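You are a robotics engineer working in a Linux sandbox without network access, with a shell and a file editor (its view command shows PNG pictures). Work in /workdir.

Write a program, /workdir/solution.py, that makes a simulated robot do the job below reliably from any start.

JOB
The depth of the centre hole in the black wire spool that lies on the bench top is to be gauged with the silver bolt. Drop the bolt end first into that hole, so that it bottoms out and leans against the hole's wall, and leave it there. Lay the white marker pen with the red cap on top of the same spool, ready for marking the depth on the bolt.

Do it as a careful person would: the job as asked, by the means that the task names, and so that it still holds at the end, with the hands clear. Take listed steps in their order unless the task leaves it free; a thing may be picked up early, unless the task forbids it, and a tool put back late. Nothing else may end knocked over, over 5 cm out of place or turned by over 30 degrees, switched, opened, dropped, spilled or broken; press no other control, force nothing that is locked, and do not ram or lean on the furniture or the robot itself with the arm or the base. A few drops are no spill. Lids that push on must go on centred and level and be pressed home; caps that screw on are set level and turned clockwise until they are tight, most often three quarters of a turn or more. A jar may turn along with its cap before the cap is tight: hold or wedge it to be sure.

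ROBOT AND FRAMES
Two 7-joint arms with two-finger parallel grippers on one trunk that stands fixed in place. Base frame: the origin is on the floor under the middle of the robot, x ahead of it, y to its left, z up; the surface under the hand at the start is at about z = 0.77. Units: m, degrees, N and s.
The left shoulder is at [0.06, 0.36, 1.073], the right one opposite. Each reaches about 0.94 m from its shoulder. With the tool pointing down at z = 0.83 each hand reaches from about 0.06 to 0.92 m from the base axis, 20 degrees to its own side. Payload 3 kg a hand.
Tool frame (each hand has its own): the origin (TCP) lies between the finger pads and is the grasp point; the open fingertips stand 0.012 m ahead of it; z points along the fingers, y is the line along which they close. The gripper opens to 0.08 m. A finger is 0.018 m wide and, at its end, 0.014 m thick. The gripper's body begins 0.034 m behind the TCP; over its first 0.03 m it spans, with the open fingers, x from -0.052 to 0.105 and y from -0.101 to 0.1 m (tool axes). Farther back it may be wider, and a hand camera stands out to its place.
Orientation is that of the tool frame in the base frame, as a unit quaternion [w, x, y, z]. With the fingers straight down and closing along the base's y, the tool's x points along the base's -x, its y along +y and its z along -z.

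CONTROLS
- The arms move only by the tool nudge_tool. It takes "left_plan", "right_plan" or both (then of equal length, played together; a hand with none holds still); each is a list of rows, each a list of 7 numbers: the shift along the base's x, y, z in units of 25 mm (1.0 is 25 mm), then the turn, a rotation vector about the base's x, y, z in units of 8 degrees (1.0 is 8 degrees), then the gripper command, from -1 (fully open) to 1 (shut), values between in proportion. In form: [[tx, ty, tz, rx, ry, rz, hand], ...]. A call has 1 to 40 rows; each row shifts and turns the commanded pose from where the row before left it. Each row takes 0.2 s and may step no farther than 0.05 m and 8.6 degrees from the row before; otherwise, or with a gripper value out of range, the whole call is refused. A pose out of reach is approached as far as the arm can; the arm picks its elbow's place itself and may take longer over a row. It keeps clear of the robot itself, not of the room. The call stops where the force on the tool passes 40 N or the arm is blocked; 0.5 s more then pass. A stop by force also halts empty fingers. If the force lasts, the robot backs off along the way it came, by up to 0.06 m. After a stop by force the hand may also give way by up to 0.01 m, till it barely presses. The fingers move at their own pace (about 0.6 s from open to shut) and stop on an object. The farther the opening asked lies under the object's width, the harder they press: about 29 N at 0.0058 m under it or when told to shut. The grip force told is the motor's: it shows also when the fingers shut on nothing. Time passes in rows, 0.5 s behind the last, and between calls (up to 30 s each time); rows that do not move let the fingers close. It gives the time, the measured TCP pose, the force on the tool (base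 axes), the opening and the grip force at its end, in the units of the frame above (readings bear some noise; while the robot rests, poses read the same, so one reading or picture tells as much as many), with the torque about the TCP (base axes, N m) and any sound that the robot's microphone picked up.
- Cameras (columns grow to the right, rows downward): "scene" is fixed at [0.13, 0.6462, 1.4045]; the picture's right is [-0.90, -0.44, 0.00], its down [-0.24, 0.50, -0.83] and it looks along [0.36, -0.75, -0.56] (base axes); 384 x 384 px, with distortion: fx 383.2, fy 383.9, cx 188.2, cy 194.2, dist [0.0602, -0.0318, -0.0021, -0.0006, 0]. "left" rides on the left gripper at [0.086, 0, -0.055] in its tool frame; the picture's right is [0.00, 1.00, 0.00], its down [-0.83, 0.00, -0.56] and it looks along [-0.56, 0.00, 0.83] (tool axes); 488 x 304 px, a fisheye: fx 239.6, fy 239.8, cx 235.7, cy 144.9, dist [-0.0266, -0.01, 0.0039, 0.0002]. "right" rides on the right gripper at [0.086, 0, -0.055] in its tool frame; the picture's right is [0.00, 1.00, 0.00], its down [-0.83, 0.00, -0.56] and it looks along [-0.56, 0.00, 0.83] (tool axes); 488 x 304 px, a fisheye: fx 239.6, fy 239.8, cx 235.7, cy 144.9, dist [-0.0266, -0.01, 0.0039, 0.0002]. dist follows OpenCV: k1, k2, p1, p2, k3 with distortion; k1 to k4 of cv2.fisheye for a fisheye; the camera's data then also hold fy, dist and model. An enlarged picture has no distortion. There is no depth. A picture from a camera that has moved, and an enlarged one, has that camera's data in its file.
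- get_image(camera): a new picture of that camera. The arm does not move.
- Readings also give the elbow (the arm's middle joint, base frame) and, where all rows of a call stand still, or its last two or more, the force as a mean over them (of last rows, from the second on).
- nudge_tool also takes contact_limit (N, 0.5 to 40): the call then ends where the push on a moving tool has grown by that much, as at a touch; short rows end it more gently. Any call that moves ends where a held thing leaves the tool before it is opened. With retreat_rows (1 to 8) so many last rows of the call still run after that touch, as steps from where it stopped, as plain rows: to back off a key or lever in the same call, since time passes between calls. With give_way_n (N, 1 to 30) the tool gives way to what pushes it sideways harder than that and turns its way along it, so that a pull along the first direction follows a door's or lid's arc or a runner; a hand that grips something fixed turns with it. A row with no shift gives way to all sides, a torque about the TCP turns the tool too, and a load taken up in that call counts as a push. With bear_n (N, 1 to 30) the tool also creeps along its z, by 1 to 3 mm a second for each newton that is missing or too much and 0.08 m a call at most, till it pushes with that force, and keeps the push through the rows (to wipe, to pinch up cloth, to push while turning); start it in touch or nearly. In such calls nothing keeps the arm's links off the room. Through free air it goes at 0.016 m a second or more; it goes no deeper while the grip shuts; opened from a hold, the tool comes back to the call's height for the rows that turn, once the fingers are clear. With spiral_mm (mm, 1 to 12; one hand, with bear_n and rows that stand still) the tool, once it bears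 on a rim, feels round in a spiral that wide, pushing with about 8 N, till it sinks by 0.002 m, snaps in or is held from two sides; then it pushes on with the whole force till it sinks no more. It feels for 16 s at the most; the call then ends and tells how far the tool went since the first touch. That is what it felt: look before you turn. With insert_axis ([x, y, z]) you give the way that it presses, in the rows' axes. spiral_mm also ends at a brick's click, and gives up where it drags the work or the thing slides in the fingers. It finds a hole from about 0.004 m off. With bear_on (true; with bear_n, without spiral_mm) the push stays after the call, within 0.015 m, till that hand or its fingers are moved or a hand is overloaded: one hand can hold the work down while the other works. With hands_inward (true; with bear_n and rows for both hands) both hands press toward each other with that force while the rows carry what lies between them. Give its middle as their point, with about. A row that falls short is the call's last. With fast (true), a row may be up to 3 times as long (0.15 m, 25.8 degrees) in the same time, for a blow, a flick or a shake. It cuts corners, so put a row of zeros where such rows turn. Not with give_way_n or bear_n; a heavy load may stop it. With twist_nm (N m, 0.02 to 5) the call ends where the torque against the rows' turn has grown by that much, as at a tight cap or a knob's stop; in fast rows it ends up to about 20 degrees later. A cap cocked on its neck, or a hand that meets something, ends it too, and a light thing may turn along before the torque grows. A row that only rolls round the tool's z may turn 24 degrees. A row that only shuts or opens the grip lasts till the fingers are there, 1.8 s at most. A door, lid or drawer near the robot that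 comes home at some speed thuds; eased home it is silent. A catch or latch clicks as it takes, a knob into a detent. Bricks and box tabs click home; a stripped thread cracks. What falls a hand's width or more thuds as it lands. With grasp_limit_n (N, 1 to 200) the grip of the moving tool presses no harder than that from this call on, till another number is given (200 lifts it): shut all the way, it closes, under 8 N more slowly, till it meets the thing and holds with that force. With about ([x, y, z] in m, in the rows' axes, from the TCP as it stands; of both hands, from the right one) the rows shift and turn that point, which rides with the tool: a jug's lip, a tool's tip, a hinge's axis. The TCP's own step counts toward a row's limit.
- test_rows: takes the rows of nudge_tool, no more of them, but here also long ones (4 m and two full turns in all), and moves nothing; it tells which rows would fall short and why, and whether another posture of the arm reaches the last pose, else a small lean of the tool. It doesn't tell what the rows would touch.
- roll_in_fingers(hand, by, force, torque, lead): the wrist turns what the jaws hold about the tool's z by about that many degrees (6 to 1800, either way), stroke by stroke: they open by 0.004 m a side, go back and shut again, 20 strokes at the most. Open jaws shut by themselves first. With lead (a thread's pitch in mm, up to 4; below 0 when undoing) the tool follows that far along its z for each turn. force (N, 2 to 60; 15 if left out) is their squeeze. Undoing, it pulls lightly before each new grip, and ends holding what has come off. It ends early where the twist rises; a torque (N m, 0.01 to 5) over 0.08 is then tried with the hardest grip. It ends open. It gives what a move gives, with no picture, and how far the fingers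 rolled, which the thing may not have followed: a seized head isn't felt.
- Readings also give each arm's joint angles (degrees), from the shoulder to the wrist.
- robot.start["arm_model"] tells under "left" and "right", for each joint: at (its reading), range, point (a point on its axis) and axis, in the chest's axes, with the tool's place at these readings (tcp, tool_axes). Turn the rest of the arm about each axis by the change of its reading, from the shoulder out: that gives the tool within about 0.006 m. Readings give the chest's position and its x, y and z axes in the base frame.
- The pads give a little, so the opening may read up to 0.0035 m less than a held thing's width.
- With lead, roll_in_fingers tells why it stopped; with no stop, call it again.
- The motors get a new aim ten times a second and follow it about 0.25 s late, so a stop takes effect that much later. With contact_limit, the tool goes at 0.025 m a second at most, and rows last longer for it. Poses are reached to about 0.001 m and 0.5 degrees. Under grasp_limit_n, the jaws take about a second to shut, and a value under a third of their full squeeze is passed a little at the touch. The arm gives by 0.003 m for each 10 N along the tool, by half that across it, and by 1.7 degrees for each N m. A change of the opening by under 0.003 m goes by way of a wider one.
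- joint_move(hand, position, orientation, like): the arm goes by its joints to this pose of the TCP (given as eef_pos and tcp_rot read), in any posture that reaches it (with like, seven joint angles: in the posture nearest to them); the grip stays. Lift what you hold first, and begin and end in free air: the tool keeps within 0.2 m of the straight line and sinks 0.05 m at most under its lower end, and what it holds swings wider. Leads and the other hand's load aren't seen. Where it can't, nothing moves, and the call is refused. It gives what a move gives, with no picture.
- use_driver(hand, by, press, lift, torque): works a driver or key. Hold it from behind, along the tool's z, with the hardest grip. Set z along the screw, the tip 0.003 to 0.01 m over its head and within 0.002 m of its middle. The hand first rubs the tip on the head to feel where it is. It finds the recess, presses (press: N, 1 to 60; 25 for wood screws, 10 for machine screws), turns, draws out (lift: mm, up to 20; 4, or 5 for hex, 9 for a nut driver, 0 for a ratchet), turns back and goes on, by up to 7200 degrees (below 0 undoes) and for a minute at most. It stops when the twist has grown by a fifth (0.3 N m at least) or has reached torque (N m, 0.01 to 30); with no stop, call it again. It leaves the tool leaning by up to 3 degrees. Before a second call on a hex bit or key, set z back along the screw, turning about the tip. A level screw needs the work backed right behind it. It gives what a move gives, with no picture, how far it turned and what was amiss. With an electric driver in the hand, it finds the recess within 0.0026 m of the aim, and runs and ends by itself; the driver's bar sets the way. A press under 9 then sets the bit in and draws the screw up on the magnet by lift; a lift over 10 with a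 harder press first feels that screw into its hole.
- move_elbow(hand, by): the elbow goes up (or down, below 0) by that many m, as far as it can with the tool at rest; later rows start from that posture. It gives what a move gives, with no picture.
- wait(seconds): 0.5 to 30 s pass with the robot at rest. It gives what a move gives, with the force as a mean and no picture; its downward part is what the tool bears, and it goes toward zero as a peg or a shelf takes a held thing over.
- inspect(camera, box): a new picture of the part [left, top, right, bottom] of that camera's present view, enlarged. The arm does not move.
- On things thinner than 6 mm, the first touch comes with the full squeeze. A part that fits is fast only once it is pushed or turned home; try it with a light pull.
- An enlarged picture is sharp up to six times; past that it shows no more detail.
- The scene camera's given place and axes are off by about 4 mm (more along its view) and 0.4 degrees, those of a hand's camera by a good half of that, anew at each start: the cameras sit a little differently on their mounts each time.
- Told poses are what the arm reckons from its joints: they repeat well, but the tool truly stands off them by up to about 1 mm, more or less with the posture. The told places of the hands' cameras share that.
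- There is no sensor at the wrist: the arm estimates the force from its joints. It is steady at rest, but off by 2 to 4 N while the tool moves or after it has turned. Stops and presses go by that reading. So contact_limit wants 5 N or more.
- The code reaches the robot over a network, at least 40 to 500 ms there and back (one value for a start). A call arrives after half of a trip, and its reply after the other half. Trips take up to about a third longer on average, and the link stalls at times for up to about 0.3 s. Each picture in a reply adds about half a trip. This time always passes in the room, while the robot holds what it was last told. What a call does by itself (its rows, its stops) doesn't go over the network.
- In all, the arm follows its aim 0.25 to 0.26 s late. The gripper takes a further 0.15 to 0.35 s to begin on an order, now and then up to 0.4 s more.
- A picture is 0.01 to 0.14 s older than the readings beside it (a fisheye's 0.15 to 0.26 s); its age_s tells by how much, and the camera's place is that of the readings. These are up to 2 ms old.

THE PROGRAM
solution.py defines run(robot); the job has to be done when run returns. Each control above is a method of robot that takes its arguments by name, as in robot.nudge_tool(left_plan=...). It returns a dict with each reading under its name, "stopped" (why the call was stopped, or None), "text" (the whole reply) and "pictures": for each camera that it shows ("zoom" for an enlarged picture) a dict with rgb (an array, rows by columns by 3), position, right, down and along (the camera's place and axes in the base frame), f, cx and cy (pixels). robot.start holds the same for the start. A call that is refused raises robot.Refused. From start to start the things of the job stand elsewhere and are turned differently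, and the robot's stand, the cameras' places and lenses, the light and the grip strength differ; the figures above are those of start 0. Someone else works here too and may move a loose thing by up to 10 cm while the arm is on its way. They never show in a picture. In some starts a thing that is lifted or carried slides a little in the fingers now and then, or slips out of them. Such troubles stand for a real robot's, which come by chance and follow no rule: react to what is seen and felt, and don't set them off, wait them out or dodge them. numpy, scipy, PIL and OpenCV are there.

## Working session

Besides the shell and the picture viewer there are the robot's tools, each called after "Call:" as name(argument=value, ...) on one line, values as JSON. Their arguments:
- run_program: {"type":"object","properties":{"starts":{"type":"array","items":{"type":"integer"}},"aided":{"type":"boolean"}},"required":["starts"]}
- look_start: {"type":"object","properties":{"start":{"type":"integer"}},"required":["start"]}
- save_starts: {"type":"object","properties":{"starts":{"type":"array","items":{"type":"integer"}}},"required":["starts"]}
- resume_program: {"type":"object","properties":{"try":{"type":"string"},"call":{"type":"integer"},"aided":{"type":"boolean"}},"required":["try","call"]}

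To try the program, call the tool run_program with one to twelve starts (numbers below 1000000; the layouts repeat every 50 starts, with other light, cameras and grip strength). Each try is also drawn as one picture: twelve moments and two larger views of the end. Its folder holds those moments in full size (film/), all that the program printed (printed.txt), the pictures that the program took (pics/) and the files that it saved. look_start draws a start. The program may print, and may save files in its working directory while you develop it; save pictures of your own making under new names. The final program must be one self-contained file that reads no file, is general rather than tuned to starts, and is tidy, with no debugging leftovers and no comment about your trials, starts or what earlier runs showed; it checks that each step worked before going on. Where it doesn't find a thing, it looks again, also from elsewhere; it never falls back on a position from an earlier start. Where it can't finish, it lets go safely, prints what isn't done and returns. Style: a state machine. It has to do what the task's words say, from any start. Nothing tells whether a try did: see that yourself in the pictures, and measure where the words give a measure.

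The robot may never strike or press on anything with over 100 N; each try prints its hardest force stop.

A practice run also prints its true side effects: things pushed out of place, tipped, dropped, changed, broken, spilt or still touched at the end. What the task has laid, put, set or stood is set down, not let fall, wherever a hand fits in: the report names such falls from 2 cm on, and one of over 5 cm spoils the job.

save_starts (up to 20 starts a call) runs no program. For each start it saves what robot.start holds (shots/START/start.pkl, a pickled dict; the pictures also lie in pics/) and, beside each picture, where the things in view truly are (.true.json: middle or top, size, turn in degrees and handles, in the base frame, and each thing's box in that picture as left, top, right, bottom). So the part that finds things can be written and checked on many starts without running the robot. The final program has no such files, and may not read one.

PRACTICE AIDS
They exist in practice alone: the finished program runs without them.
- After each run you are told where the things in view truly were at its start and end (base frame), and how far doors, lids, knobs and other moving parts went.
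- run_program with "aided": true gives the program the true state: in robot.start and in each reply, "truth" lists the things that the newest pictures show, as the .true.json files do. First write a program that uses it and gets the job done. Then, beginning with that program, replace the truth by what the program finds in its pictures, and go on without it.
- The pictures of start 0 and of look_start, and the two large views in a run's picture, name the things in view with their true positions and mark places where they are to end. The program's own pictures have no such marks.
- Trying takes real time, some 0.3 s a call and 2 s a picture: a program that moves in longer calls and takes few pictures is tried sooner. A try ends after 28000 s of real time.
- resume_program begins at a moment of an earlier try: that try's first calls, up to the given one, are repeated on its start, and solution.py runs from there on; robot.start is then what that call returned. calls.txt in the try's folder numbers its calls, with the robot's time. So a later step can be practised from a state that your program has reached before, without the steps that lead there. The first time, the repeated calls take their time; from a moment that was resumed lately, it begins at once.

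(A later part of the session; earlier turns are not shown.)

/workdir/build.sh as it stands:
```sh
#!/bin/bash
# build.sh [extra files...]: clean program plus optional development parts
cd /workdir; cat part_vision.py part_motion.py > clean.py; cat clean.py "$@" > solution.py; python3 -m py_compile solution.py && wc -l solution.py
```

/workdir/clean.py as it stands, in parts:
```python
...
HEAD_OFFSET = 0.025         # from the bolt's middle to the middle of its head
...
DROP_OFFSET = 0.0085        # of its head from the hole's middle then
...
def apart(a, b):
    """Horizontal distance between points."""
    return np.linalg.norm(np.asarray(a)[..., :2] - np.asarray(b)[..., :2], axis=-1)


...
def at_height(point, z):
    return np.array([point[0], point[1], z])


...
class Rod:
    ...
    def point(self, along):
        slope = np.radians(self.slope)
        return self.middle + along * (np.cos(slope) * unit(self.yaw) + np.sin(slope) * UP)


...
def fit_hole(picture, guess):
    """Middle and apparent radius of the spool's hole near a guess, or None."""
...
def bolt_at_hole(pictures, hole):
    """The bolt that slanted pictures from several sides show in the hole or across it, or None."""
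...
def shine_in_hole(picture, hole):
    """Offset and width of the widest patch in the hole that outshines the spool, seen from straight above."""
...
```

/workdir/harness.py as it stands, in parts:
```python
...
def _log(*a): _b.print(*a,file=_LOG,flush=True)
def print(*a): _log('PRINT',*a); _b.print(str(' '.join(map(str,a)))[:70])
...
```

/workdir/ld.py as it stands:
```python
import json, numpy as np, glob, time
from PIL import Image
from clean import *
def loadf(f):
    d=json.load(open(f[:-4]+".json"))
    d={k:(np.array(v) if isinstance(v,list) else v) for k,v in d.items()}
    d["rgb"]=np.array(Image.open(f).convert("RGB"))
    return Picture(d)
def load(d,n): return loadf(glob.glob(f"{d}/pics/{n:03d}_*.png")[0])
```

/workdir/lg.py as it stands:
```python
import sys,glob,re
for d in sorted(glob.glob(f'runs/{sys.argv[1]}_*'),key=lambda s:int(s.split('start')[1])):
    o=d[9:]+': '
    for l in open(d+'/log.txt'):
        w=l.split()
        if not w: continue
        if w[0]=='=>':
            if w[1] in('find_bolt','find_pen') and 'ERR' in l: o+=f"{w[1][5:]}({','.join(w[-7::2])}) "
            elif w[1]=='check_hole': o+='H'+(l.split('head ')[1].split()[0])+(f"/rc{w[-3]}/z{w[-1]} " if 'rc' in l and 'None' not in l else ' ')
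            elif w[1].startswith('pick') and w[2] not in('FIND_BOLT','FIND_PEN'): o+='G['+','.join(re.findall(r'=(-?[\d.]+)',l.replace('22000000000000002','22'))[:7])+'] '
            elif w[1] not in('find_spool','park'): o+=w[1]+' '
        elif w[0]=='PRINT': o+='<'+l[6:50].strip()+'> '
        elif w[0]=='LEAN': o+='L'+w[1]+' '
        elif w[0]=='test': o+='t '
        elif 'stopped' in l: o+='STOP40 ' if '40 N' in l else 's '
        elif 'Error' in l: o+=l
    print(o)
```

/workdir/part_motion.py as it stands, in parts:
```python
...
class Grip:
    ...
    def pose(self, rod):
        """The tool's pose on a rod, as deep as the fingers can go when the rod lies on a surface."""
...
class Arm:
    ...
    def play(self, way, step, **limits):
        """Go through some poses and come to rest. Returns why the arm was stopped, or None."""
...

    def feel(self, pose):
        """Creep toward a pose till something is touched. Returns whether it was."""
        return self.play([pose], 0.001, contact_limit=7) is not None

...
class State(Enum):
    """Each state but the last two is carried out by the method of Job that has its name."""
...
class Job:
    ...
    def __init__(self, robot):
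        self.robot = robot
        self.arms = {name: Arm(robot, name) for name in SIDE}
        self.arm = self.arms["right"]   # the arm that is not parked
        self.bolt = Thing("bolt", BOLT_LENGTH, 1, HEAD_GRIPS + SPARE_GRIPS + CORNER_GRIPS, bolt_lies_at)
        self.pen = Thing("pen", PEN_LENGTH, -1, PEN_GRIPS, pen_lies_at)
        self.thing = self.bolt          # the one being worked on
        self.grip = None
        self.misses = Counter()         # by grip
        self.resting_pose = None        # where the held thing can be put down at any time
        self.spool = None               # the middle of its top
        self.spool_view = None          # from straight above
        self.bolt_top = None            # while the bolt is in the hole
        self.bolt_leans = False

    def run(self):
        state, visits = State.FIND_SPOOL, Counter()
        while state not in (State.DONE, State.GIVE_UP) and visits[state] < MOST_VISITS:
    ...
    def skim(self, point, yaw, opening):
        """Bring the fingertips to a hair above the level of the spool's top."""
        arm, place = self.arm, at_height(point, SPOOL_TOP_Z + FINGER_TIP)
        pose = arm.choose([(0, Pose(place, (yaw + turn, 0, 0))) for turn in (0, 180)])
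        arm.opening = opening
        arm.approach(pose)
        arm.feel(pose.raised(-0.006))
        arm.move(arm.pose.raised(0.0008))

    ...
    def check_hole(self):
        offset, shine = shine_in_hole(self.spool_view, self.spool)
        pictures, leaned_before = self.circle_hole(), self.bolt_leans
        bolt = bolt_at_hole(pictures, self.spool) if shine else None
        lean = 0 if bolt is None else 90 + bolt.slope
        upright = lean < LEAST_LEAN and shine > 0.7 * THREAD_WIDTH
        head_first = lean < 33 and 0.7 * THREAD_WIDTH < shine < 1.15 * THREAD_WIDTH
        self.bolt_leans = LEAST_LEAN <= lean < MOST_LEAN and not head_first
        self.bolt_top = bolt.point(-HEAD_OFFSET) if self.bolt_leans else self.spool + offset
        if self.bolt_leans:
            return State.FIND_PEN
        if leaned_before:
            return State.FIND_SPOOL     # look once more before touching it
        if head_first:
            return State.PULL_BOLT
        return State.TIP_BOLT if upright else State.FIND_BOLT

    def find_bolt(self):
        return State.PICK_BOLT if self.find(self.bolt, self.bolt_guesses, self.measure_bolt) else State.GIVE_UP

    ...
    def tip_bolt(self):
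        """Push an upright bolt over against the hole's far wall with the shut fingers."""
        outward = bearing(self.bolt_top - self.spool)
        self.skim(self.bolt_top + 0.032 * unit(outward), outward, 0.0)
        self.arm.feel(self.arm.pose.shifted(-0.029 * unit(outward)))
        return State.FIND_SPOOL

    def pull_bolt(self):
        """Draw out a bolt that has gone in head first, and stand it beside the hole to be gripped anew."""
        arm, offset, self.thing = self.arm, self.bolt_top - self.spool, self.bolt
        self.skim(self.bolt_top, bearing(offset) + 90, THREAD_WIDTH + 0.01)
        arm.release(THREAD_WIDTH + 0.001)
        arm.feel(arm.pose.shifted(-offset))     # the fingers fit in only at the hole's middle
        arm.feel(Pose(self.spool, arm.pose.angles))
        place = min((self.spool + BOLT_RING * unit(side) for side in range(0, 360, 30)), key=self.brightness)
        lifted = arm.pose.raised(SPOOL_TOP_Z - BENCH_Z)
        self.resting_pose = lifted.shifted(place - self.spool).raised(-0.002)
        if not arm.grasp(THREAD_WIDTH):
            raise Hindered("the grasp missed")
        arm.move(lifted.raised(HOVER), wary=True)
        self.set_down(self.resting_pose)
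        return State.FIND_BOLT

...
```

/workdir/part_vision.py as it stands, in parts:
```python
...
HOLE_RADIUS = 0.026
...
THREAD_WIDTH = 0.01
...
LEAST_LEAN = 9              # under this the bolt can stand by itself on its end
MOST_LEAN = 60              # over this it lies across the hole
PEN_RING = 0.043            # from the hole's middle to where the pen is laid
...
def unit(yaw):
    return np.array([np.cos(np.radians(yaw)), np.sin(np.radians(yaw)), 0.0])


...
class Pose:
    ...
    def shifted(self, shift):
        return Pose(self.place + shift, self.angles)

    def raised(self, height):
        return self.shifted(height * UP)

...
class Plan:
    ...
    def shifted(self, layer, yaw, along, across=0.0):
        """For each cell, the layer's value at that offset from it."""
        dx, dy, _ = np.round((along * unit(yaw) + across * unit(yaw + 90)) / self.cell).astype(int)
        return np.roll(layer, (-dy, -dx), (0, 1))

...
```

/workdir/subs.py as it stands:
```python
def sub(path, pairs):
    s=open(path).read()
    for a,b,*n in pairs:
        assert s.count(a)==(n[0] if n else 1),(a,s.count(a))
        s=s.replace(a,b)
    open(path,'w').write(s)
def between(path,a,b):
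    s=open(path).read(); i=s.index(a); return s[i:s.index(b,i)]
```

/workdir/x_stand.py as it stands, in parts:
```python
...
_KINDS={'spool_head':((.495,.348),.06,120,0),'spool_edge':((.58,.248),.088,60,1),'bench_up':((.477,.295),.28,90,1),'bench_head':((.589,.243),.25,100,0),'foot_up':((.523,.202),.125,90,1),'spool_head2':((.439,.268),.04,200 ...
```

```bash
cd /workdir && cat > t24.py <<'E'
from ld import *
import pickle,sys
from multiprocessing import Pool
def one(d):
    out=[]
    F=sorted(glob.glob(d+'/pics/*.png')); J=[json.load(open(f[:-4]+'.json')) for f in F]
    for i in range(len(F)-3):
        if all('zoom' in f for f in F[i:i+4]) and abs(J[i]['position'][2]-1.045)<.006 and all(abs(j['position'][2]-.9577)<.006 for j in J[i+1:i+4]):
            top,*sl=[loadf(f) for f in F[i:i+4]]
            S=at_height(np.mean([p.eye for p in sl],0),.825); H=[fit_hole(p,S) for p in sl]; ht=fit_hole(top,S)
            if ht is None or any(h is None for h in H): continue
            S=np.mean([h[0] for h in H],0); off,w=shine_in_hole(top,ht[0]); b=bolt_at_hole(sl,S) if w else None
            out.append((d[5:],F[i][-12:-9],None if b is None else round(90+b.slope),round(np.linalg.norm(off)*1e3,1),round(w*1e3,1),None if b is None else round(apart(b.point(-HEAD_OFFSET),S+off)*1e3)))
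    return out
if __name__=='__main__':
    D=[d for d in sorted(glob.glob('runs/0*')) if int(d[5:8])>=12]
    with Pool(4) as p: R=sum(p.map(one,D),[])
    pickle.dump(R,open('t24.pk','wb')); print(len(R))
    from collections import defaultdict
    G=defaultdict(list)
    for r in R:
        if r[4]: G[-1 if r[2] is None else r[2]].append(r)
    for k in sorted(G):
        a=np.array([r[3:5] for r in G[k]]); print(k,len(a),'off',a[:,0].min(),np.median(a[:,0]),a[:,0].max(),'w',a[:,1].min(),np.median(a[:,1]),a[:,1].max(),'dmax',max(r[5] or 0 for r in G[k]))
E
timeout 570 python3 t24.py
```

```text
588
-1 15 off 0.4 6.2 16.4 w 11.3 13.4 17.8 dmax 0
0 8 off 1.4 9.350000000000001 9.6 w 10.7 13.5 17.3 dmax 9
5 26 off 3.4 5.1 11.3 w 8.2 12.8 13.2 dmax 7
8 14 off 1.7 11.2 11.4 w 9.6 9.7 11.1 dmax 8
11 2 off 15.5 16.0 16.5 w 16.2 16.6 17.0 dmax 12
12 11 off 15.2 15.9 16.8 w 15.8 16.2 16.8 dmax 16
15 12 off 15.5 16.0 17.0 w 15.3 16.35 17.0 dmax 7
16 19 off 15.1 16.2 17.1 w 15.2 16.3 17.5 dmax 14
17 37 off 15.5 16.2 17.0 w 15.4 16.5 17.8 dmax 14
19 40 off 15.5 16.35 16.9 w 14.9 16.1 17.5 dmax 11
21 20 off 15.4 16.25 17.0 w 14.4 16.0 17.3 dmax 9
22 40 off 15.5 16.4 17.2 w 13.1 16.0 17.6 dmax 12
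23 34 off 15.6 16.5 17.2 w 14.7 15.8 17.2 dmax 7
26 29 off 15.6 16.6 17.2 w 14.6 15.5 16.8 dmax 5
27 9 off 16.5 16.7 17.0 w 14.2 15.5 16.2 dmax 6
29 4 off 16.7 16.8 16.9 w 14.2 15.45 15.5 dmax 4
32 2 off 15.8 16.25 16.7 w 12.5 13.15 13.8 dmax 4
34 1 off 16.6 16.6 16.6 w 13.0 13.0 13.0 dmax 1
41 1 off 2.6 2.6 2.6 w 5.7 5.7 5.7 dmax 14
42 3 off 1.3 2.9 10.1 w 5.1 5.6 6.1 dmax 15
44 1 off 5.4 5.4 5.4 w 2.9 2.9 2.9 dmax 10
45 1 off 11.0 11.0 11.0 w 4.9 4.9 4.9 dmax 6
46 1 off 10.1 10.1 10.1 w 7.2 7.2 7.2 dmax 6
48 3 off 5.3 9.6 13.8 w 3.3 4.7 7.2 dmax 16
90 3 off 17.0 19.9 22.2 w 5.8 7.4 7.9 dmax 38
```

```bash
cd /workdir && python3 - <<'E'
from subs import *
M='part_motion.py'; V='part_vision.py'
sub(M,[(between(M,"        upright = lean < LEAST_LEAN and shine","    def find_bolt"),
'''        if lean > STEEP_LEAN:
            self.bolt_top, self.bolt_leans = bolt.point(-HEAD_OFFSET), lean < MOST_LEAN
        else:
            at_wall = np.linalg.norm(offset) > HOLE_RADIUS / 2
            self.bolt_top, self.bolt_leans = self.spool + offset, at_wall and lean > LEAST_LEAN
        if self.bolt_leans:
            return State.FIND_PEN
        if leaned_before:
            return State.FIND_SPOOL     # look once more before touching it
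        if lean > STEEP_LEAN or shine < 0.7 * THREAD_WIDTH:
            return State.FIND_BOLT
        return State.TIP_BOLT if self.tips < 2 else State.PULL_BOLT

'''),
('''        self.bolt_leans = False

    def run(self):''','''        self.bolt_leans = False
        self.tips = 0                   # how often it has been pushed over in the hole

    def run(self):'''),
('''        self.arm.feel(self.arm.pose.shifted(-0.029 * unit(outward)))
''','''        self.arm.feel(self.arm.pose.shifted(-0.029 * unit(outward)))
        self.tips += 1
'''),
('''        """Draw out a bolt that has gone in head first, and stand it beside the hole to be gripped anew."""
        arm, offset, self.thing = self.arm, self.bolt_top - self.spool, self.bolt
''','''        """A bolt that keeps righting itself stands on its head: draw it out and stand it beside the hole."""
        arm, offset = self.arm, self.bolt_top - self.spool
        self.thing, self.tips = self.bolt, 0
'''),
('''    def feel(self, pose):
        """Creep toward a pose till something is touched. Returns whether it was."""
        return self.play([pose], 0.001, contact_limit=7) is not None''','''    def feel(self, pose, step=0.001):
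        """Creep toward a pose till something is touched. Returns whether it was."""
        return self.play([pose], step, contact_limit=7) is not None'''),
('''        arm.feel(pose.raised(-0.006))
''','''        if not arm.feel(pose.raised(0.004)):
            arm.feel(pose.raised(-0.006), step=0.0004)
'''),
])
sub(V,[('''MOST_LEAN = 60 ''','''STEEP_LEAN = 25             # over this its head sinks into the shade of the hole
MOST_LEAN = 60 ''')])
E
./build.sh harness.py x_head.py
```

```text
1190 solution.py
```

Call:
run_program(starts=[2,7,8,11,14,20,28,33], aided=true)

```text
start 2: the program ran to its end; ended at 490 s after 221 calls; force stops 0; side effects: none; picture: runs/033_start2/film.png
truly, at the start (base frame, m): bolt middle [0.495, 0.348, 0.779], turned 92.0 degrees; welding wire spool middle [0.53, 0.05, 0.797], turned -90.0 degrees; marker pen middle [0.529, -0.137, 0.779], turned 63.0 degrees; abrasive sponge middle [0.665, -0.22, 0.786]; torch trigger middle [0.757, -0.133, 0.788], slid to -0.0 (shut 0.0, open 0.005); welding torch middle [0.761, -0.101, 0.788], turned -145.0 degrees; aluminium test plate middle [0.73, 0.275, 0.773], turned -92.0 degrees; gas nozzle middle [0.75, 0.062, 0.788], turned -145.0 degrees; pliers middle [0.672, 0.509, 0.778], turned -94.0 degrees; wire brush middle [0.775, 0.5, 0.79], turned -86.0 degrees
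truly, at the end (base frame, m): bolt middle [0.526, 0.042, 0.799], turned 36.0 degrees; welding wire spool middle [0.53, 0.05, 0.797], turned -90.0 degrees; marker pen middle [0.567, 0.025, 0.834], turned 60.0 degrees; pliers middle [0.672, 0.509, 0.778], turned -94.0 degrees
truly, parts that move: torch trigger slides from 0 (shut) to 5 (open) mm: -0 at the start, -0 to -0 on the way, -0 at the end; front push clamp lever turns from 0 (shut) to 72 (open) degrees: -0 at the start, -0 to -0 on the way, -0 at the end; front push clamp link turns from 0 (shut) to 36 (open) degrees: -0 at the start, -0 to -0 on the way, -0 at the end; arc switch turns from 0 (shut) to 60 (open) degrees: 0 at the start, 0 to 0 on the way, 0 at the end; front push clamp plunger slides from 0 (shut) to 35 (open) mm: 0.7 at the start, 0.7 to 0.7 on the way, 0.7 at the end
PLACED 5.0 0.005 [0.531, 0.047, 0.798] 94
Done: the bolt leans in the hole and the pen lies on the spool.

start 7: the program ran to its end; ended at 701 s after 275 calls; force stops 1, the hardest at 40 N; side effects: none; picture: runs/033_start7/film.png
truly, at the start (base frame, m): bolt middle [0.58, 0.248, 0.779], turned 122.0 degrees; welding wire spool middle [0.41, 0.032, 0.797], turned 86.0 degrees; marker pen middle [0.428, -0.269, 0.779], turned -26.0 degrees; abrasive sponge middle [0.615, -0.27, 0.786]; aluminium test plate middle [0.68, 0.225, 0.773], turned -92.0 degrees; torch trigger middle [0.707, -0.183, 0.788], slid to -0.0 (shut 0.0, open 0.005); welding torch middle [0.711, -0.151, 0.788], turned -145.0 degrees; front push clamp lever middle [0.927, 0.093, 0.969], turned to -0.0 degrees (shut 0.0, open 72.0); wire brush middle [0.725, 0.45, 0.79], turned -86.0 degrees; rusty steel flat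 bar middle [0.8, 0.315, 0.772], turned -90.0 degrees; front push clamp link middle [0.939, 0.093, 0.938], turned to -0.0 degrees (shut 0.0, open 36.0); gas nozzle middle [0.7, 0.012, 0.788], turned -145.0 degrees; pliers middle [0.622, 0.46, 0.778], turned -94.0 degrees
truly, at the end (base frame, m): bolt middle [0.406, 0.039, 0.798], turned -86.0 degrees; welding wire spool middle [0.41, 0.032, 0.797], turned 86.0 degrees; marker pen middle [0.41, -0.012, 0.834], turned 0.0 degrees; pliers middle [0.622, 0.46, 0.778], turned -94.0 degrees; abrasive sponge middle [0.615, -0.27, 0.786]; arc switch middle [0.688, 0.635, 0.832], turned to 0.0 degrees (shut 0.0, open 60.0)
truly, parts that move: torch trigger slides from 0 (shut) to 5 (open) mm: -0 at the start, -0 to -0 on the way, -0 at the end; front push clamp lever turns from 0 (shut) to 72 (open) degrees: -0 at the start, -0 to -0 on the way, -0 at the end; front push clamp link turns from 0 (shut) to 36 (open) degrees: -0 at the start, -0 to -0 on the way, -0 at the end; arc switch turns from 0 (shut) to 60 (open) degrees: 0 at the start, 0 to 0 on the way, 0 at the end
PLACED 20.0 0.01 [0.409, 0.035, 0.798] 94
pull_bolt: the held thing slipped out
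Done: the bolt leans in the hole and the pen lies on the spool.

start 8: the program ran to its end; ended at 492 s after 218 calls; force stops 0; side effects: none; picture: runs/033_start8/film.png
truly, at the start (base frame, m): bolt middle [0.477, 0.295, 0.779], turned -90.0 degrees; welding wire spool middle [0.53, 0.0, 0.797], turned -90.0 degrees; marker pen middle [0.509, -0.19, 0.779], turned -143.0 degrees; pliers middle [0.672, 0.459, 0.778], turned -94.0 degrees; abrasive sponge middle [0.665, -0.27, 0.786]; wire brush middle [0.775, 0.45, 0.79], turned -86.0 degrees; aluminium test plate middle [0.73, 0.225, 0.773], turned -92.0 degrees; torch trigger middle [0.757, -0.183, 0.788], slid to -0.0 (shut 0.0, open 0.005); welding torch middle [0.761, -0.151, 0.788], turned -145.0 degrees; arc switch middle [0.738, 0.635, 0.832], turned to 0.0 degrees (shut 0.0, open 60.0); rusty steel flat bar middle [0.85, 0.315, 0.772], turned -90.0 degrees
truly, at the end (base frame, m): bolt middle [0.535, -0.004, 0.799], turned 142.0 degrees; welding wire spool middle [0.53, 0.0, 0.797], turned -90.0 degrees; marker pen middle [0.499, 0.032, 0.834], turned -135.0 degrees; pliers middle [0.672, 0.459, 0.778], turned -94.0 degrees
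truly, parts that move: torch trigger slides from 0 (shut) to 5 (open) mm: -0 at the start, -0 to -0 on the way, -0 at the end; arc switch turns from 0 (shut) to 60 (open) degrees: 0 at the start, 0 to 0 on the way, 0 at the end; front push clamp lever turns from 0 (shut) to 72 (open) degrees: -0 at the start, -0 to -0 on the way, -0 at the end; front push clamp plunger slides from 0 (shut) to 35 (open) mm: 0.7 at the start, 0.7 to 0.7 on the way, 0.7 at the end; front push clamp link turns from 0 (shut) to 36 (open) degrees: -0 at the start, -0 to -0 on the way, -0 at the end
PLACED 12.0 0.005 [0.529, -0.003, 0.798] 94
Done: the bolt leans in the hole and the pen lies on the spool.

start 11: the program ran to its end; ended at 362 s after 181 calls; force stops 0; side effects: none; picture: runs/033_start11/film.png
truly, at the start (base frame, m): bolt middle [0.453, 0.286, 0.779], turned -93.0 degrees; welding wire spool middle [0.417, -0.001, 0.797], turned -3.0 degrees; marker pen middle [0.416, -0.258, 0.779], turned 159.0 degrees; abrasive sponge middle [0.615, -0.27, 0.786]; aluminium test plate middle [0.68, 0.225, 0.773], turned -92.0 degrees; torch trigger middle [0.707, -0.183, 0.788], slid to -0.0 (shut 0.0, open 0.005); wire brush middle [0.725, 0.45, 0.79], turned -86.0 degrees; welding torch middle [0.711, -0.151, 0.788], turned -145.0 degrees; pliers middle [0.622, 0.459, 0.778], turned -94.0 degrees; front push clamp lever middle [0.927, 0.093, 0.969], turned to -0.0 degrees (shut 0.0, open 72.0); gas nozzle middle [0.7, 0.012, 0.788], turned -145.0 degrees
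truly, at the end (base frame, m): bolt middle [0.414, -0.01, 0.798], turned 89.0 degrees; welding wire spool middle [0.417, -0.001, 0.797], turned -3.0 degrees; marker pen middle [0.43, 0.041, 0.834], turned 165.0 degrees; pliers middle [0.622, 0.459, 0.778], turned -94.0 degrees; abrasive sponge middle [0.615, -0.27, 0.786]; arc switch middle [0.688, 0.635, 0.832], turned to 0.0 degrees (shut 0.0, open 60.0)
truly, parts that move: torch trigger slides from 0 (shut) to 5 (open) mm: -0 at the start, -0 to -0 on the way, -0 at the end; front push clamp lever turns from 0 (shut) to 72 (open) degrees: -0 at the start, -0 to -0 on the way, -0 at the end; arc switch turns from 0 (shut) to 60 (open) degrees: 0 at the start, 0 to 0 on the way, 0 at the end; work lamp switch turns from 0 (shut) to 60 (open) degrees: 60 at the start, 60 to 60 on the way, 60 at the end; front push clamp link turns from 0 (shut) to 36 (open) degrees: -0 at the start, -0 to -0 on the way, -0 at the end
The bolt has moved.
PLACED 12.0 0.0 [0.385, 0.109, 0.775] 172
Done: the bolt leans in the hole and the pen lies on the spool.

start 14: the program ran to its end; ended at 476 s after 216 calls; force stops 0; side effects: none; picture: runs/033_start14/film.png
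truly, at the start (base frame, m): bolt middle [0.523, 0.202, 0.779], turned 17.0 degrees; welding wire spool middle [0.48, -0.05, 0.797], turned -90.0 degrees; marker pen middle [0.435, -0.34, 0.779], turned -8.0 degrees; abrasive sponge middle [0.615, -0.32, 0.786]; torch trigger middle [0.707, -0.233, 0.788], slid to -0.0 (shut 0.0, open 0.005); aluminium test plate middle [0.68, 0.175, 0.773], turned -92.0 degrees; welding torch middle [0.711, -0.201, 0.788], turned -145.0 degrees; pliers middle [0.622, 0.409, 0.778], turned -94.0 degrees; wire brush middle [0.725, 0.4, 0.79], turned -86.0 degrees
truly, at the end (base frame, m): bolt middle [0.476, -0.042, 0.798], turned -58.0 degrees; welding wire spool middle [0.48, -0.05, 0.797], turned -90.0 degrees; marker pen middle [0.479, -0.095, 0.834], turned 0.0 degrees; pliers middle [0.622, 0.409, 0.778], turned -94.0 degrees; abrasive sponge middle [0.615, -0.32, 0.786]; arc switch middle [0.688, 0.585, 0.832], turned to 0.0 degrees (shut 0.0, open 60.0)
truly, parts that move: torch trigger slides from 0 (shut) to 5 (open) mm: -0 at the start, -0 to -0 on the way, -0 at the end; arc switch turns from 0 (shut) to 60 (open) degrees: 0 at the start, 0 to 0 on the way, 0 at the end; front push clamp plunger slides from 0 (shut) to 35 (open) mm: 0.7 at the start, 0.7 to 0.7 on the way, 0.7 at the end; front push clamp lever turns from 0 (shut) to 72 (open) degrees: -0 at the start, -0 to -0 on the way, -0 at the end; front push clamp link turns from 0 (shut) to 36 (open) degrees: -0 at the start, -0 to -0 on the way, -0 at the end
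PLACED 12.0 0.0 [0.478, -0.055, 0.798] 94
Done: the bolt leans in the hole and the pen lies on the spool.

start 20: the program ran to its end; ended at 728 s after 313 calls; force stops 0; side effects: none; picture: runs/033_start20/film.png
truly, at the start (base frame, m): bolt middle [0.576, 0.261, 0.779], turned -77.0 degrees; welding wire spool middle [0.404, -0.015, 0.797], turned -9.0 degrees; marker pen middle [0.426, -0.326, 0.779], turned 18.0 degrees; abrasive sponge middle [0.615, -0.32, 0.786]; torch trigger middle [0.707, -0.233, 0.788], slid to -0.0 (shut 0.0, open 0.005); welding torch middle [0.711, -0.201, 0.788], turned -145.0 degrees; gas nozzle middle [0.7, -0.038, 0.788], turned -145.0 degrees; aluminium test plate middle [0.68, 0.175, 0.773], turned -92.0 degrees; wire brush middle [0.725, 0.4, 0.79], turned -86.0 degrees; pliers middle [0.622, 0.409, 0.778], turned -94.0 degrees; front push clamp lever middle [0.927, 0.043, 0.969], turned to -0.0 degrees (shut 0.0, open 72.0); rusty steel flat bar middle [0.8, 0.265, 0.772], turned -90.0 degrees; front push clamp link middle [0.939, 0.043, 0.938], turned to -0.0 degrees (shut 0.0, open 36.0)
truly, at the end (base frame, m): bolt middle [0.405, -0.007, 0.8], turned -120.0 degrees; welding wire spool middle [0.404, -0.015, 0.797], turned -9.0 degrees; marker pen middle [0.415, -0.058, 0.834], turned 15.0 degrees; pliers middle [0.622, 0.409, 0.778], turned -94.0 degrees; abrasive sponge middle [0.615, -0.32, 0.786]; arc switch middle [0.688, 0.585, 0.832], turned to 0.0 degrees (shut 0.0, open 60.0)
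truly, parts that move: torch trigger slides from 0 (shut) to 5 (open) mm: -0 at the start, -0 to -0 on the way, -0 at the end; front push clamp lever turns from 0 (shut) to 72 (open) degrees: -0 at the start, -0 to -0 on the way, -0 at the end; front push clamp link turns from 0 (shut) to 36 (open) degrees: -0 at the start, -0 to -0 on the way, -0 at the end; arc switch turns from 0 (shut) to 60 (open) degrees: 0 at the start, 0 to 0 on the way, 0 at the end; work lamp switch turns from 0 (shut) to 60 (open) degrees: 60 at the start, 60 to 60 on the way, 60 at the end
The bolt has moved.
PLACED 12.0 0.01 [0.407, -0.012, 0.798] 94
pull_bolt: the held thing slipped out
drop_bolt: the held thing slipped out
Done: the bolt leans in the hole and the pen lies on the spool.

start 28: the program ran to its end; ended at 315 s after 170 calls; force stops 0; side effects: none; picture: runs/033_start28/film.png
truly, at the start (base frame, m): bolt middle [0.467, 0.081, 0.779], turned 7.0 degrees; welding wire spool middle [0.53, -0.05, 0.797], turned -90.0 degrees; marker pen middle [0.492, -0.307, 0.779], turned -168.0 degrees; abrasive sponge middle [0.665, -0.32, 0.786]; torch trigger middle [0.757, -0.233, 0.788], slid to -0.0 (shut 0.0, open 0.005); aluminium test plate middle [0.73, 0.175, 0.773], turned -92.0 degrees; welding torch middle [0.761, -0.201, 0.788], turned -145.0 degrees
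truly, at the end (base frame, m): bolt middle [0.581, -0.004, 0.799], turned -70.0 degrees; welding wire spool middle [0.586, -0.008, 0.797], turned -92.0 degrees; marker pen middle [0.598, -0.049, 0.834], turned -165.0 degrees; pliers middle [0.672, 0.41, 0.778], turned -94.0 degrees; abrasive sponge middle [0.665, -0.32, 0.786]
truly, parts that move: torch trigger slides from 0 (shut) to 5 (open) mm: -0 at the start, -0 to -0 on the way, -0 at the end; front push clamp lever turns from 0 (shut) to 72 (open) degrees: -0 at the start, -0 to -0 on the way, -0 at the end
PLACED 5.0 0.01 [0.467, 0.081, 0.779] 0
Done: the bolt leans in the hole and the pen lies on the spool.

start 33: the program ran to its end; ended at 396 s after 176 calls; force stops 0; side effects: none; picture: runs/033_start33/film.png
truly, at the start (base frame, m): bolt middle [0.427, 0.328, 0.779], turned 14.0 degrees; welding wire spool middle [0.47, -0.001, 0.797], turned 90.0 degrees; marker pen middle [0.472, -0.242, 0.779], turned -140.0 degrees; abrasive sponge middle [0.665, -0.27, 0.786]; torch trigger middle [0.757, -0.183, 0.788], slid to -0.0 (shut 0.0, open 0.005); welding torch middle [0.761, -0.151, 0.788], turned -145.0 degrees; aluminium test plate middle [0.73, 0.225, 0.773], turned -92.0 degrees
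truly, at the end (base frame, m): bolt middle [0.47, -0.008, 0.799], turned 106.0 degrees; welding wire spool middle [0.47, -0.001, 0.797], turned 90.0 degrees; marker pen middle [0.439, 0.031, 0.834], turned -135.0 degrees; pliers middle [0.672, 0.459, 0.778], turned -94.0 degrees
truly, parts that move: torch trigger slides from 0 (shut) to 5 (open) mm: -0 at the start, -0 to -0 on the way, -0 at the end; arc switch turns from 0 (shut) to 60 (open) degrees: 0 at the start, 0 to 0 on the way, 0 at the end
PLACED 5.0 0.01 [0.537, 0.141, 0.775] 172
Done: the bolt leans in the hole and the pen lies on the spool.
```

```bash
cd /workdir && python3 lg.py 033 | sed -e 's/\(bolt\|pen\)([^)]*)/\1/g' -e 's/,0.0,0.0,0.0//g'; grep -n -B4 -A4 '40 N' runs/033_start7/log.txt | sed -e 's/mark.*//' | cut -c1-300; echo; grep -n 'weld' runs/033_start28/log.txt | sed -e 's/F \[.*\] .*| bolt/ bolt/' -e 's/mark.*weld/weld/' | awk '{k=$(NF-2) $(NF-1); if(k!=p) print prev "\n" $0; p=k; prev=$0}' | cut -c1-200
```

```text
start2: H0.0/rc300.0/z0.779 bolt G[0.022,0.009,180,-30] PLACED L0@0.35 H2.2/rc3.2/z0.798 s tip_bolt L@0.30 H2.0/rc3.2/z0.798 s tip_bolt L0@0.40 H2.1/rc3.2/z0.798 s pull_bolt bolt G[-0.007,0.009,0,-30,0.0,140,0] free_bolt bolt G[-0.022,0.018,0,-15] drop_bolt L19@0.41 H15.7/rc8.9/z0.799 pen G[0,0.017,0] lay_pen L22@0.48 H15.7/rc8.9/z0.799 pen <Done: the bolt leans in the hole and the pen> 
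start7: H0.0/rc274.9/z0.779 bolt G[0.022,0.009,180,-30] PLACED L0@0.38 H3.1/rc3.2/z0.798 STOP40 tip_bolt L0@0.41 H3.2/rc3.2/z0.798 s tip_bolt L0@0.43 H3.2/rc3.2/z0.798 s s <pull_bolt: the held thing slipped out> pull_bolt recover L0@0.39 H3.1/rc3.2/z0.798 s tip_bolt L0@0.37 H2.9/rc3.2/z0.798 s tip_bolt L0@0.34 H3.1/rc3.2/z0.798 s s pull_bolt bolt G[-0.007,0.009,0,-30,0.0,120,0] free_bolt bolt G[-0.022,0.018,180,28] drop_bolt L22@0.58 H16.7/rc8.1/z0.798 pen G[0,0.017,0] lay_pen L22@0.57 H16.3/rc8.1/z0.798 pen <Done: the bolt leans in the hole and the pen> 
start8: H0.0/rc299.7/z0.779 bolt G[0.022,0.009,180,-30] PLACED L0@0.37 H2.6/rc3.2/z0.798 s tip_bolt L0@0.42 H2.6/rc3.2/z0.798 s tip_bolt L0@0.41 H2.5/rc3.2/z0.798 s pull_bolt bolt G[-0.007,0.009,0,-30,0.0,140,0] free_bolt bolt G[-0.022,0.018,180,28] drop_bolt L15@0.51 H16.0/rc6.4/z0.799 pen G[0,0.017,180] lay_pen L19@0.50 H15.9/rc6.4/z0.799 pen <Done: the bolt leans in the hole and the pen> 
start11: H0.0/rc289.2/z0.779 bolt G[0.022,0.009,180,-30] s bolt <The bolt has moved.> pick_bolt bolt G[0.022,0.009,180,-30] s [h110.2,s-30] bolt G[0.022,0.009,180,-30] [h110.7,s-28] bolt G[0.022,0.009,180,-30] PLACED H0.0/rc114.6/z0.775 [h110.0,s-30] bolt G[0,0.057,-90,2104] free_bolt bolt G[-0.022,0.018,0,-15] drop_bolt L21@0.50 H16.7/rc9.5/z0.798 pen G[0,0.017,180] lay_pen L21@0.47 H16.6/rc9.5/z0.798 pen <Done: the bolt leans in the hole and the pen> 
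start14: H0.0/rc255.6/z0.779 bolt G[0.022,0.009,180,-30] PLACED L0@0.31 H4.7/rc5.4/z0.798 s tip_bolt L@0.26 H4.4/rc5.4/z0.798 s tip_bolt L@0.29 H4.6/rc5.4/z0.798 s s pull_bolt bolt G[-0.007,0.009,0,-30,0.0,120,0] free_bolt bolt G[-0.022,0.018,180,28] drop_bolt L17@0.47 H16.3/rc8.9/z0.798 pen G[0,0.017,0] lay_pen L23@0.50 H16.2/rc8.9/z0.798 pen <Done: the bolt leans in the hole and the pen> 
start20: H0.0/rc325.2/z0.779 bolt <The bolt has moved.> pick_bolt bolt G[0.022,0.009,180,-30] PLACED L0@0.41 H3.9/rc4.2/z0.798 s tip_bolt L0@0.41 H3.7/rc4.2/z0.798 s tip_bolt L0@0.44 H3.7/rc4.2/z0.798 s s <pull_bolt: the held thing slipped out> pull_bolt recover L0@0.36 H1.6/rc2.2/z0.798 s tip_bolt L0@0.40 H1.7/rc2.2/z0.798 s tip_bolt L0@0.39 H2.0/rc2.2/z0.798 s s pull_bolt bolt t G[-0.007,0.009,0,-30,0.0,100,0] free_bolt bolt G[-0.022,0.018,180,28] s <drop_bolt: the held thing slipped out> drop_bolt recover H0.0/rc60.1/z0.832 bolt G[-0.022,0.018,180,28] drop_bolt L12@0.50 H16.1/rc8.1/z0.8 pen G[0,0.017,0] lay_pen L12@0.51 H16.1/rc8.1/z0.8 pen <Done: the bolt leans in the hole and the pen> 
start28: H0.0/rc145.4/z0.779 [h138.7,s-44] bolt G[] [h138.5,s-44] bolt G[] [h138.5,s-44] bolt G[] [h138.7,s-44] bolt G[] [h138.7,s-44] bolt G[] PLACED H0.0/rc145.4/z0.779 [h138.6,s-44] bolt s G[0.0,0.057,-90,0,0.0,0,0.0] free_bolt s free_bolt bolt G[-0.022,0.018,0,-15] drop_bolt L22@0.54 H15.6/rc6.4/z0.799 pen G[0,0.017,180] lay_pen L23@0.54 H15.8/rc6.4/z0.799 pen <Done: the bolt leans in the hole and the pen> 
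start33: H0.0/rc331.8/z0.779 bolt G[0.022,0.009,180,-30] s bolt G[0.022,0.009,180,-30] s [h155.4,s12] bolt G[0.022,0.009,180,-30] [h156.3,s11] bolt G[0.022,0.009,180,-30] [h155.8,s11] bolt G[0.022,0.009,180,-30] PLACED H0.0/rc157.0/z0.775 [h156.3,s11] bolt G[0.0,0.057,-90,0,0.0,0,0.0] free_bolt bolt G[-0.022,0.018,0,-15] drop_bolt L26@0.54 H20.3/rc7.0/z0.799 pen G[0,0.017,180] lay_pen L21@0.52 H16.2/rc7.0/z0.799 pen <Done: the bolt leans in the hole and the pen> 
52-STATE tip_bolt
53-  mv 116.1 l 23  [0.3985, 0.0656, 0.8755] w 0.0 F [0.4, -1.2, 0.3] [-6, 6, 46, 147, -9, 29, -24]  | bolt[0.409, 0.035, 0.798]y-63.0t94 
54-  mv 117.8 l 3 feel [0.3983, 0.0656, 0.8665] w 0.0 F [1.3, 0.2, -0.3] [-5, 8, 45, 147, -13, 28, -22]  | bolt[0.409, 0.035, 0.798]y-63.0t94 
55-  mv 124.3 l 28 feel [0.3983, 0.0656, 0.8409] w 0.0 F [-1.0, 0.0, 0.1] [-2, 13, 40, 146, -21, 24, -15]  | bolt[0.409, 0.035, 0.798]y-63.0t94 
56:  mv 127.2 l 27 feel [0.3981, 0.0653, 0.8376] w 0.0 F [-0.4, 2.5, 1.0] [-2, 14, 39, 146, -22, 24, -15] stopped in row 10 (left hand): the force on the tool passed its limit at 40 N (the reading | bolt[0.409, 0.035, 0.798]y-63.0t94 
57-  mv 128.9 l 3  [0.3981, 0.0653, 0.8384] w 0.0 F [0.7, 1.7, 0.4] [-2, 14, 39, 146, -22, 24, -15]  | bolt[0.409, 0.035, 0.798]y-63.0t94 
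58-  mv 136.2 l 32 feel [0.4074, 0.0385, 0.8381] w 0.0 F [-0.5, 0.6, -0.8] [2, 17, 38, 142, -24, 27, -12]  | bolt[0.411, 0.029, 0.799]y-74.0t107 
59-=> tip_bolt FIND_SPOOL 
60-STATE find_spool


2:  mv 2.4 r 9  [0.3802, -0.4497, 1.1001] w 0.08  bolt[0.467, 0.081, 0.779]y7.0t0 weld[0.53, -0.05, 0.797]y-90.0t0
84:  mv 99.4 l 16  [0.466, 0.0816, 0.8753] w 0.071  bolt[0.467, 0.081, 0.779]y7.0t0 weld[0.53, -0.05, 0.797]y-90.0t0
85:  mv 103.1 l 5 feel [0.4663, 0.0819, 0.8138] w 0.071  bolt[0.467, 0.081, 0.779]y7.0t0 weld[0.586, -0.008, 0.797]y-92.0t0
```

```bash
cd /workdir && python3 - <<'E'
from subs import *
M='part_motion.py'
sub(M,[('''    def feel(self, pose, step=0.001):
        """Creep toward a pose till something is touched. Returns whether it was."""
        return self.play([pose], step, contact_limit=7) is not None''','''    def feel(self, pose):
        """Creep toward a pose till something is touched. Returns whether it was."""
        return self.play([pose], 0.001, contact_limit=7) is not None'''),
('''        if not arm.feel(pose.raised(0.004)):
            arm.feel(pose.raised(-0.006), step=0.0004)
''','''        arm.feel(pose.raised(-0.006))
''')])
E
cat > x_both.py <<'E'

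_p_stand=_prelude
def _prelude(job,rec):
    global DROP_LEAN, DROP_OFFSET
    b0=np.array(rec.T['bolt']['centre'])
    if min(apart(v[0],b0) for v in _KINDS.values())<.003: return _p_stand(job,rec)
    DROP_LEAN=1; DROP_OFFSET=float(np.random.default_rng().choice([0.0,.008,.013])); _log('=> OFFSET x',DROP_OFFSET)
E
./build.sh harness.py x_stand.py x_both.py
```

```text
1201 solution.py
```

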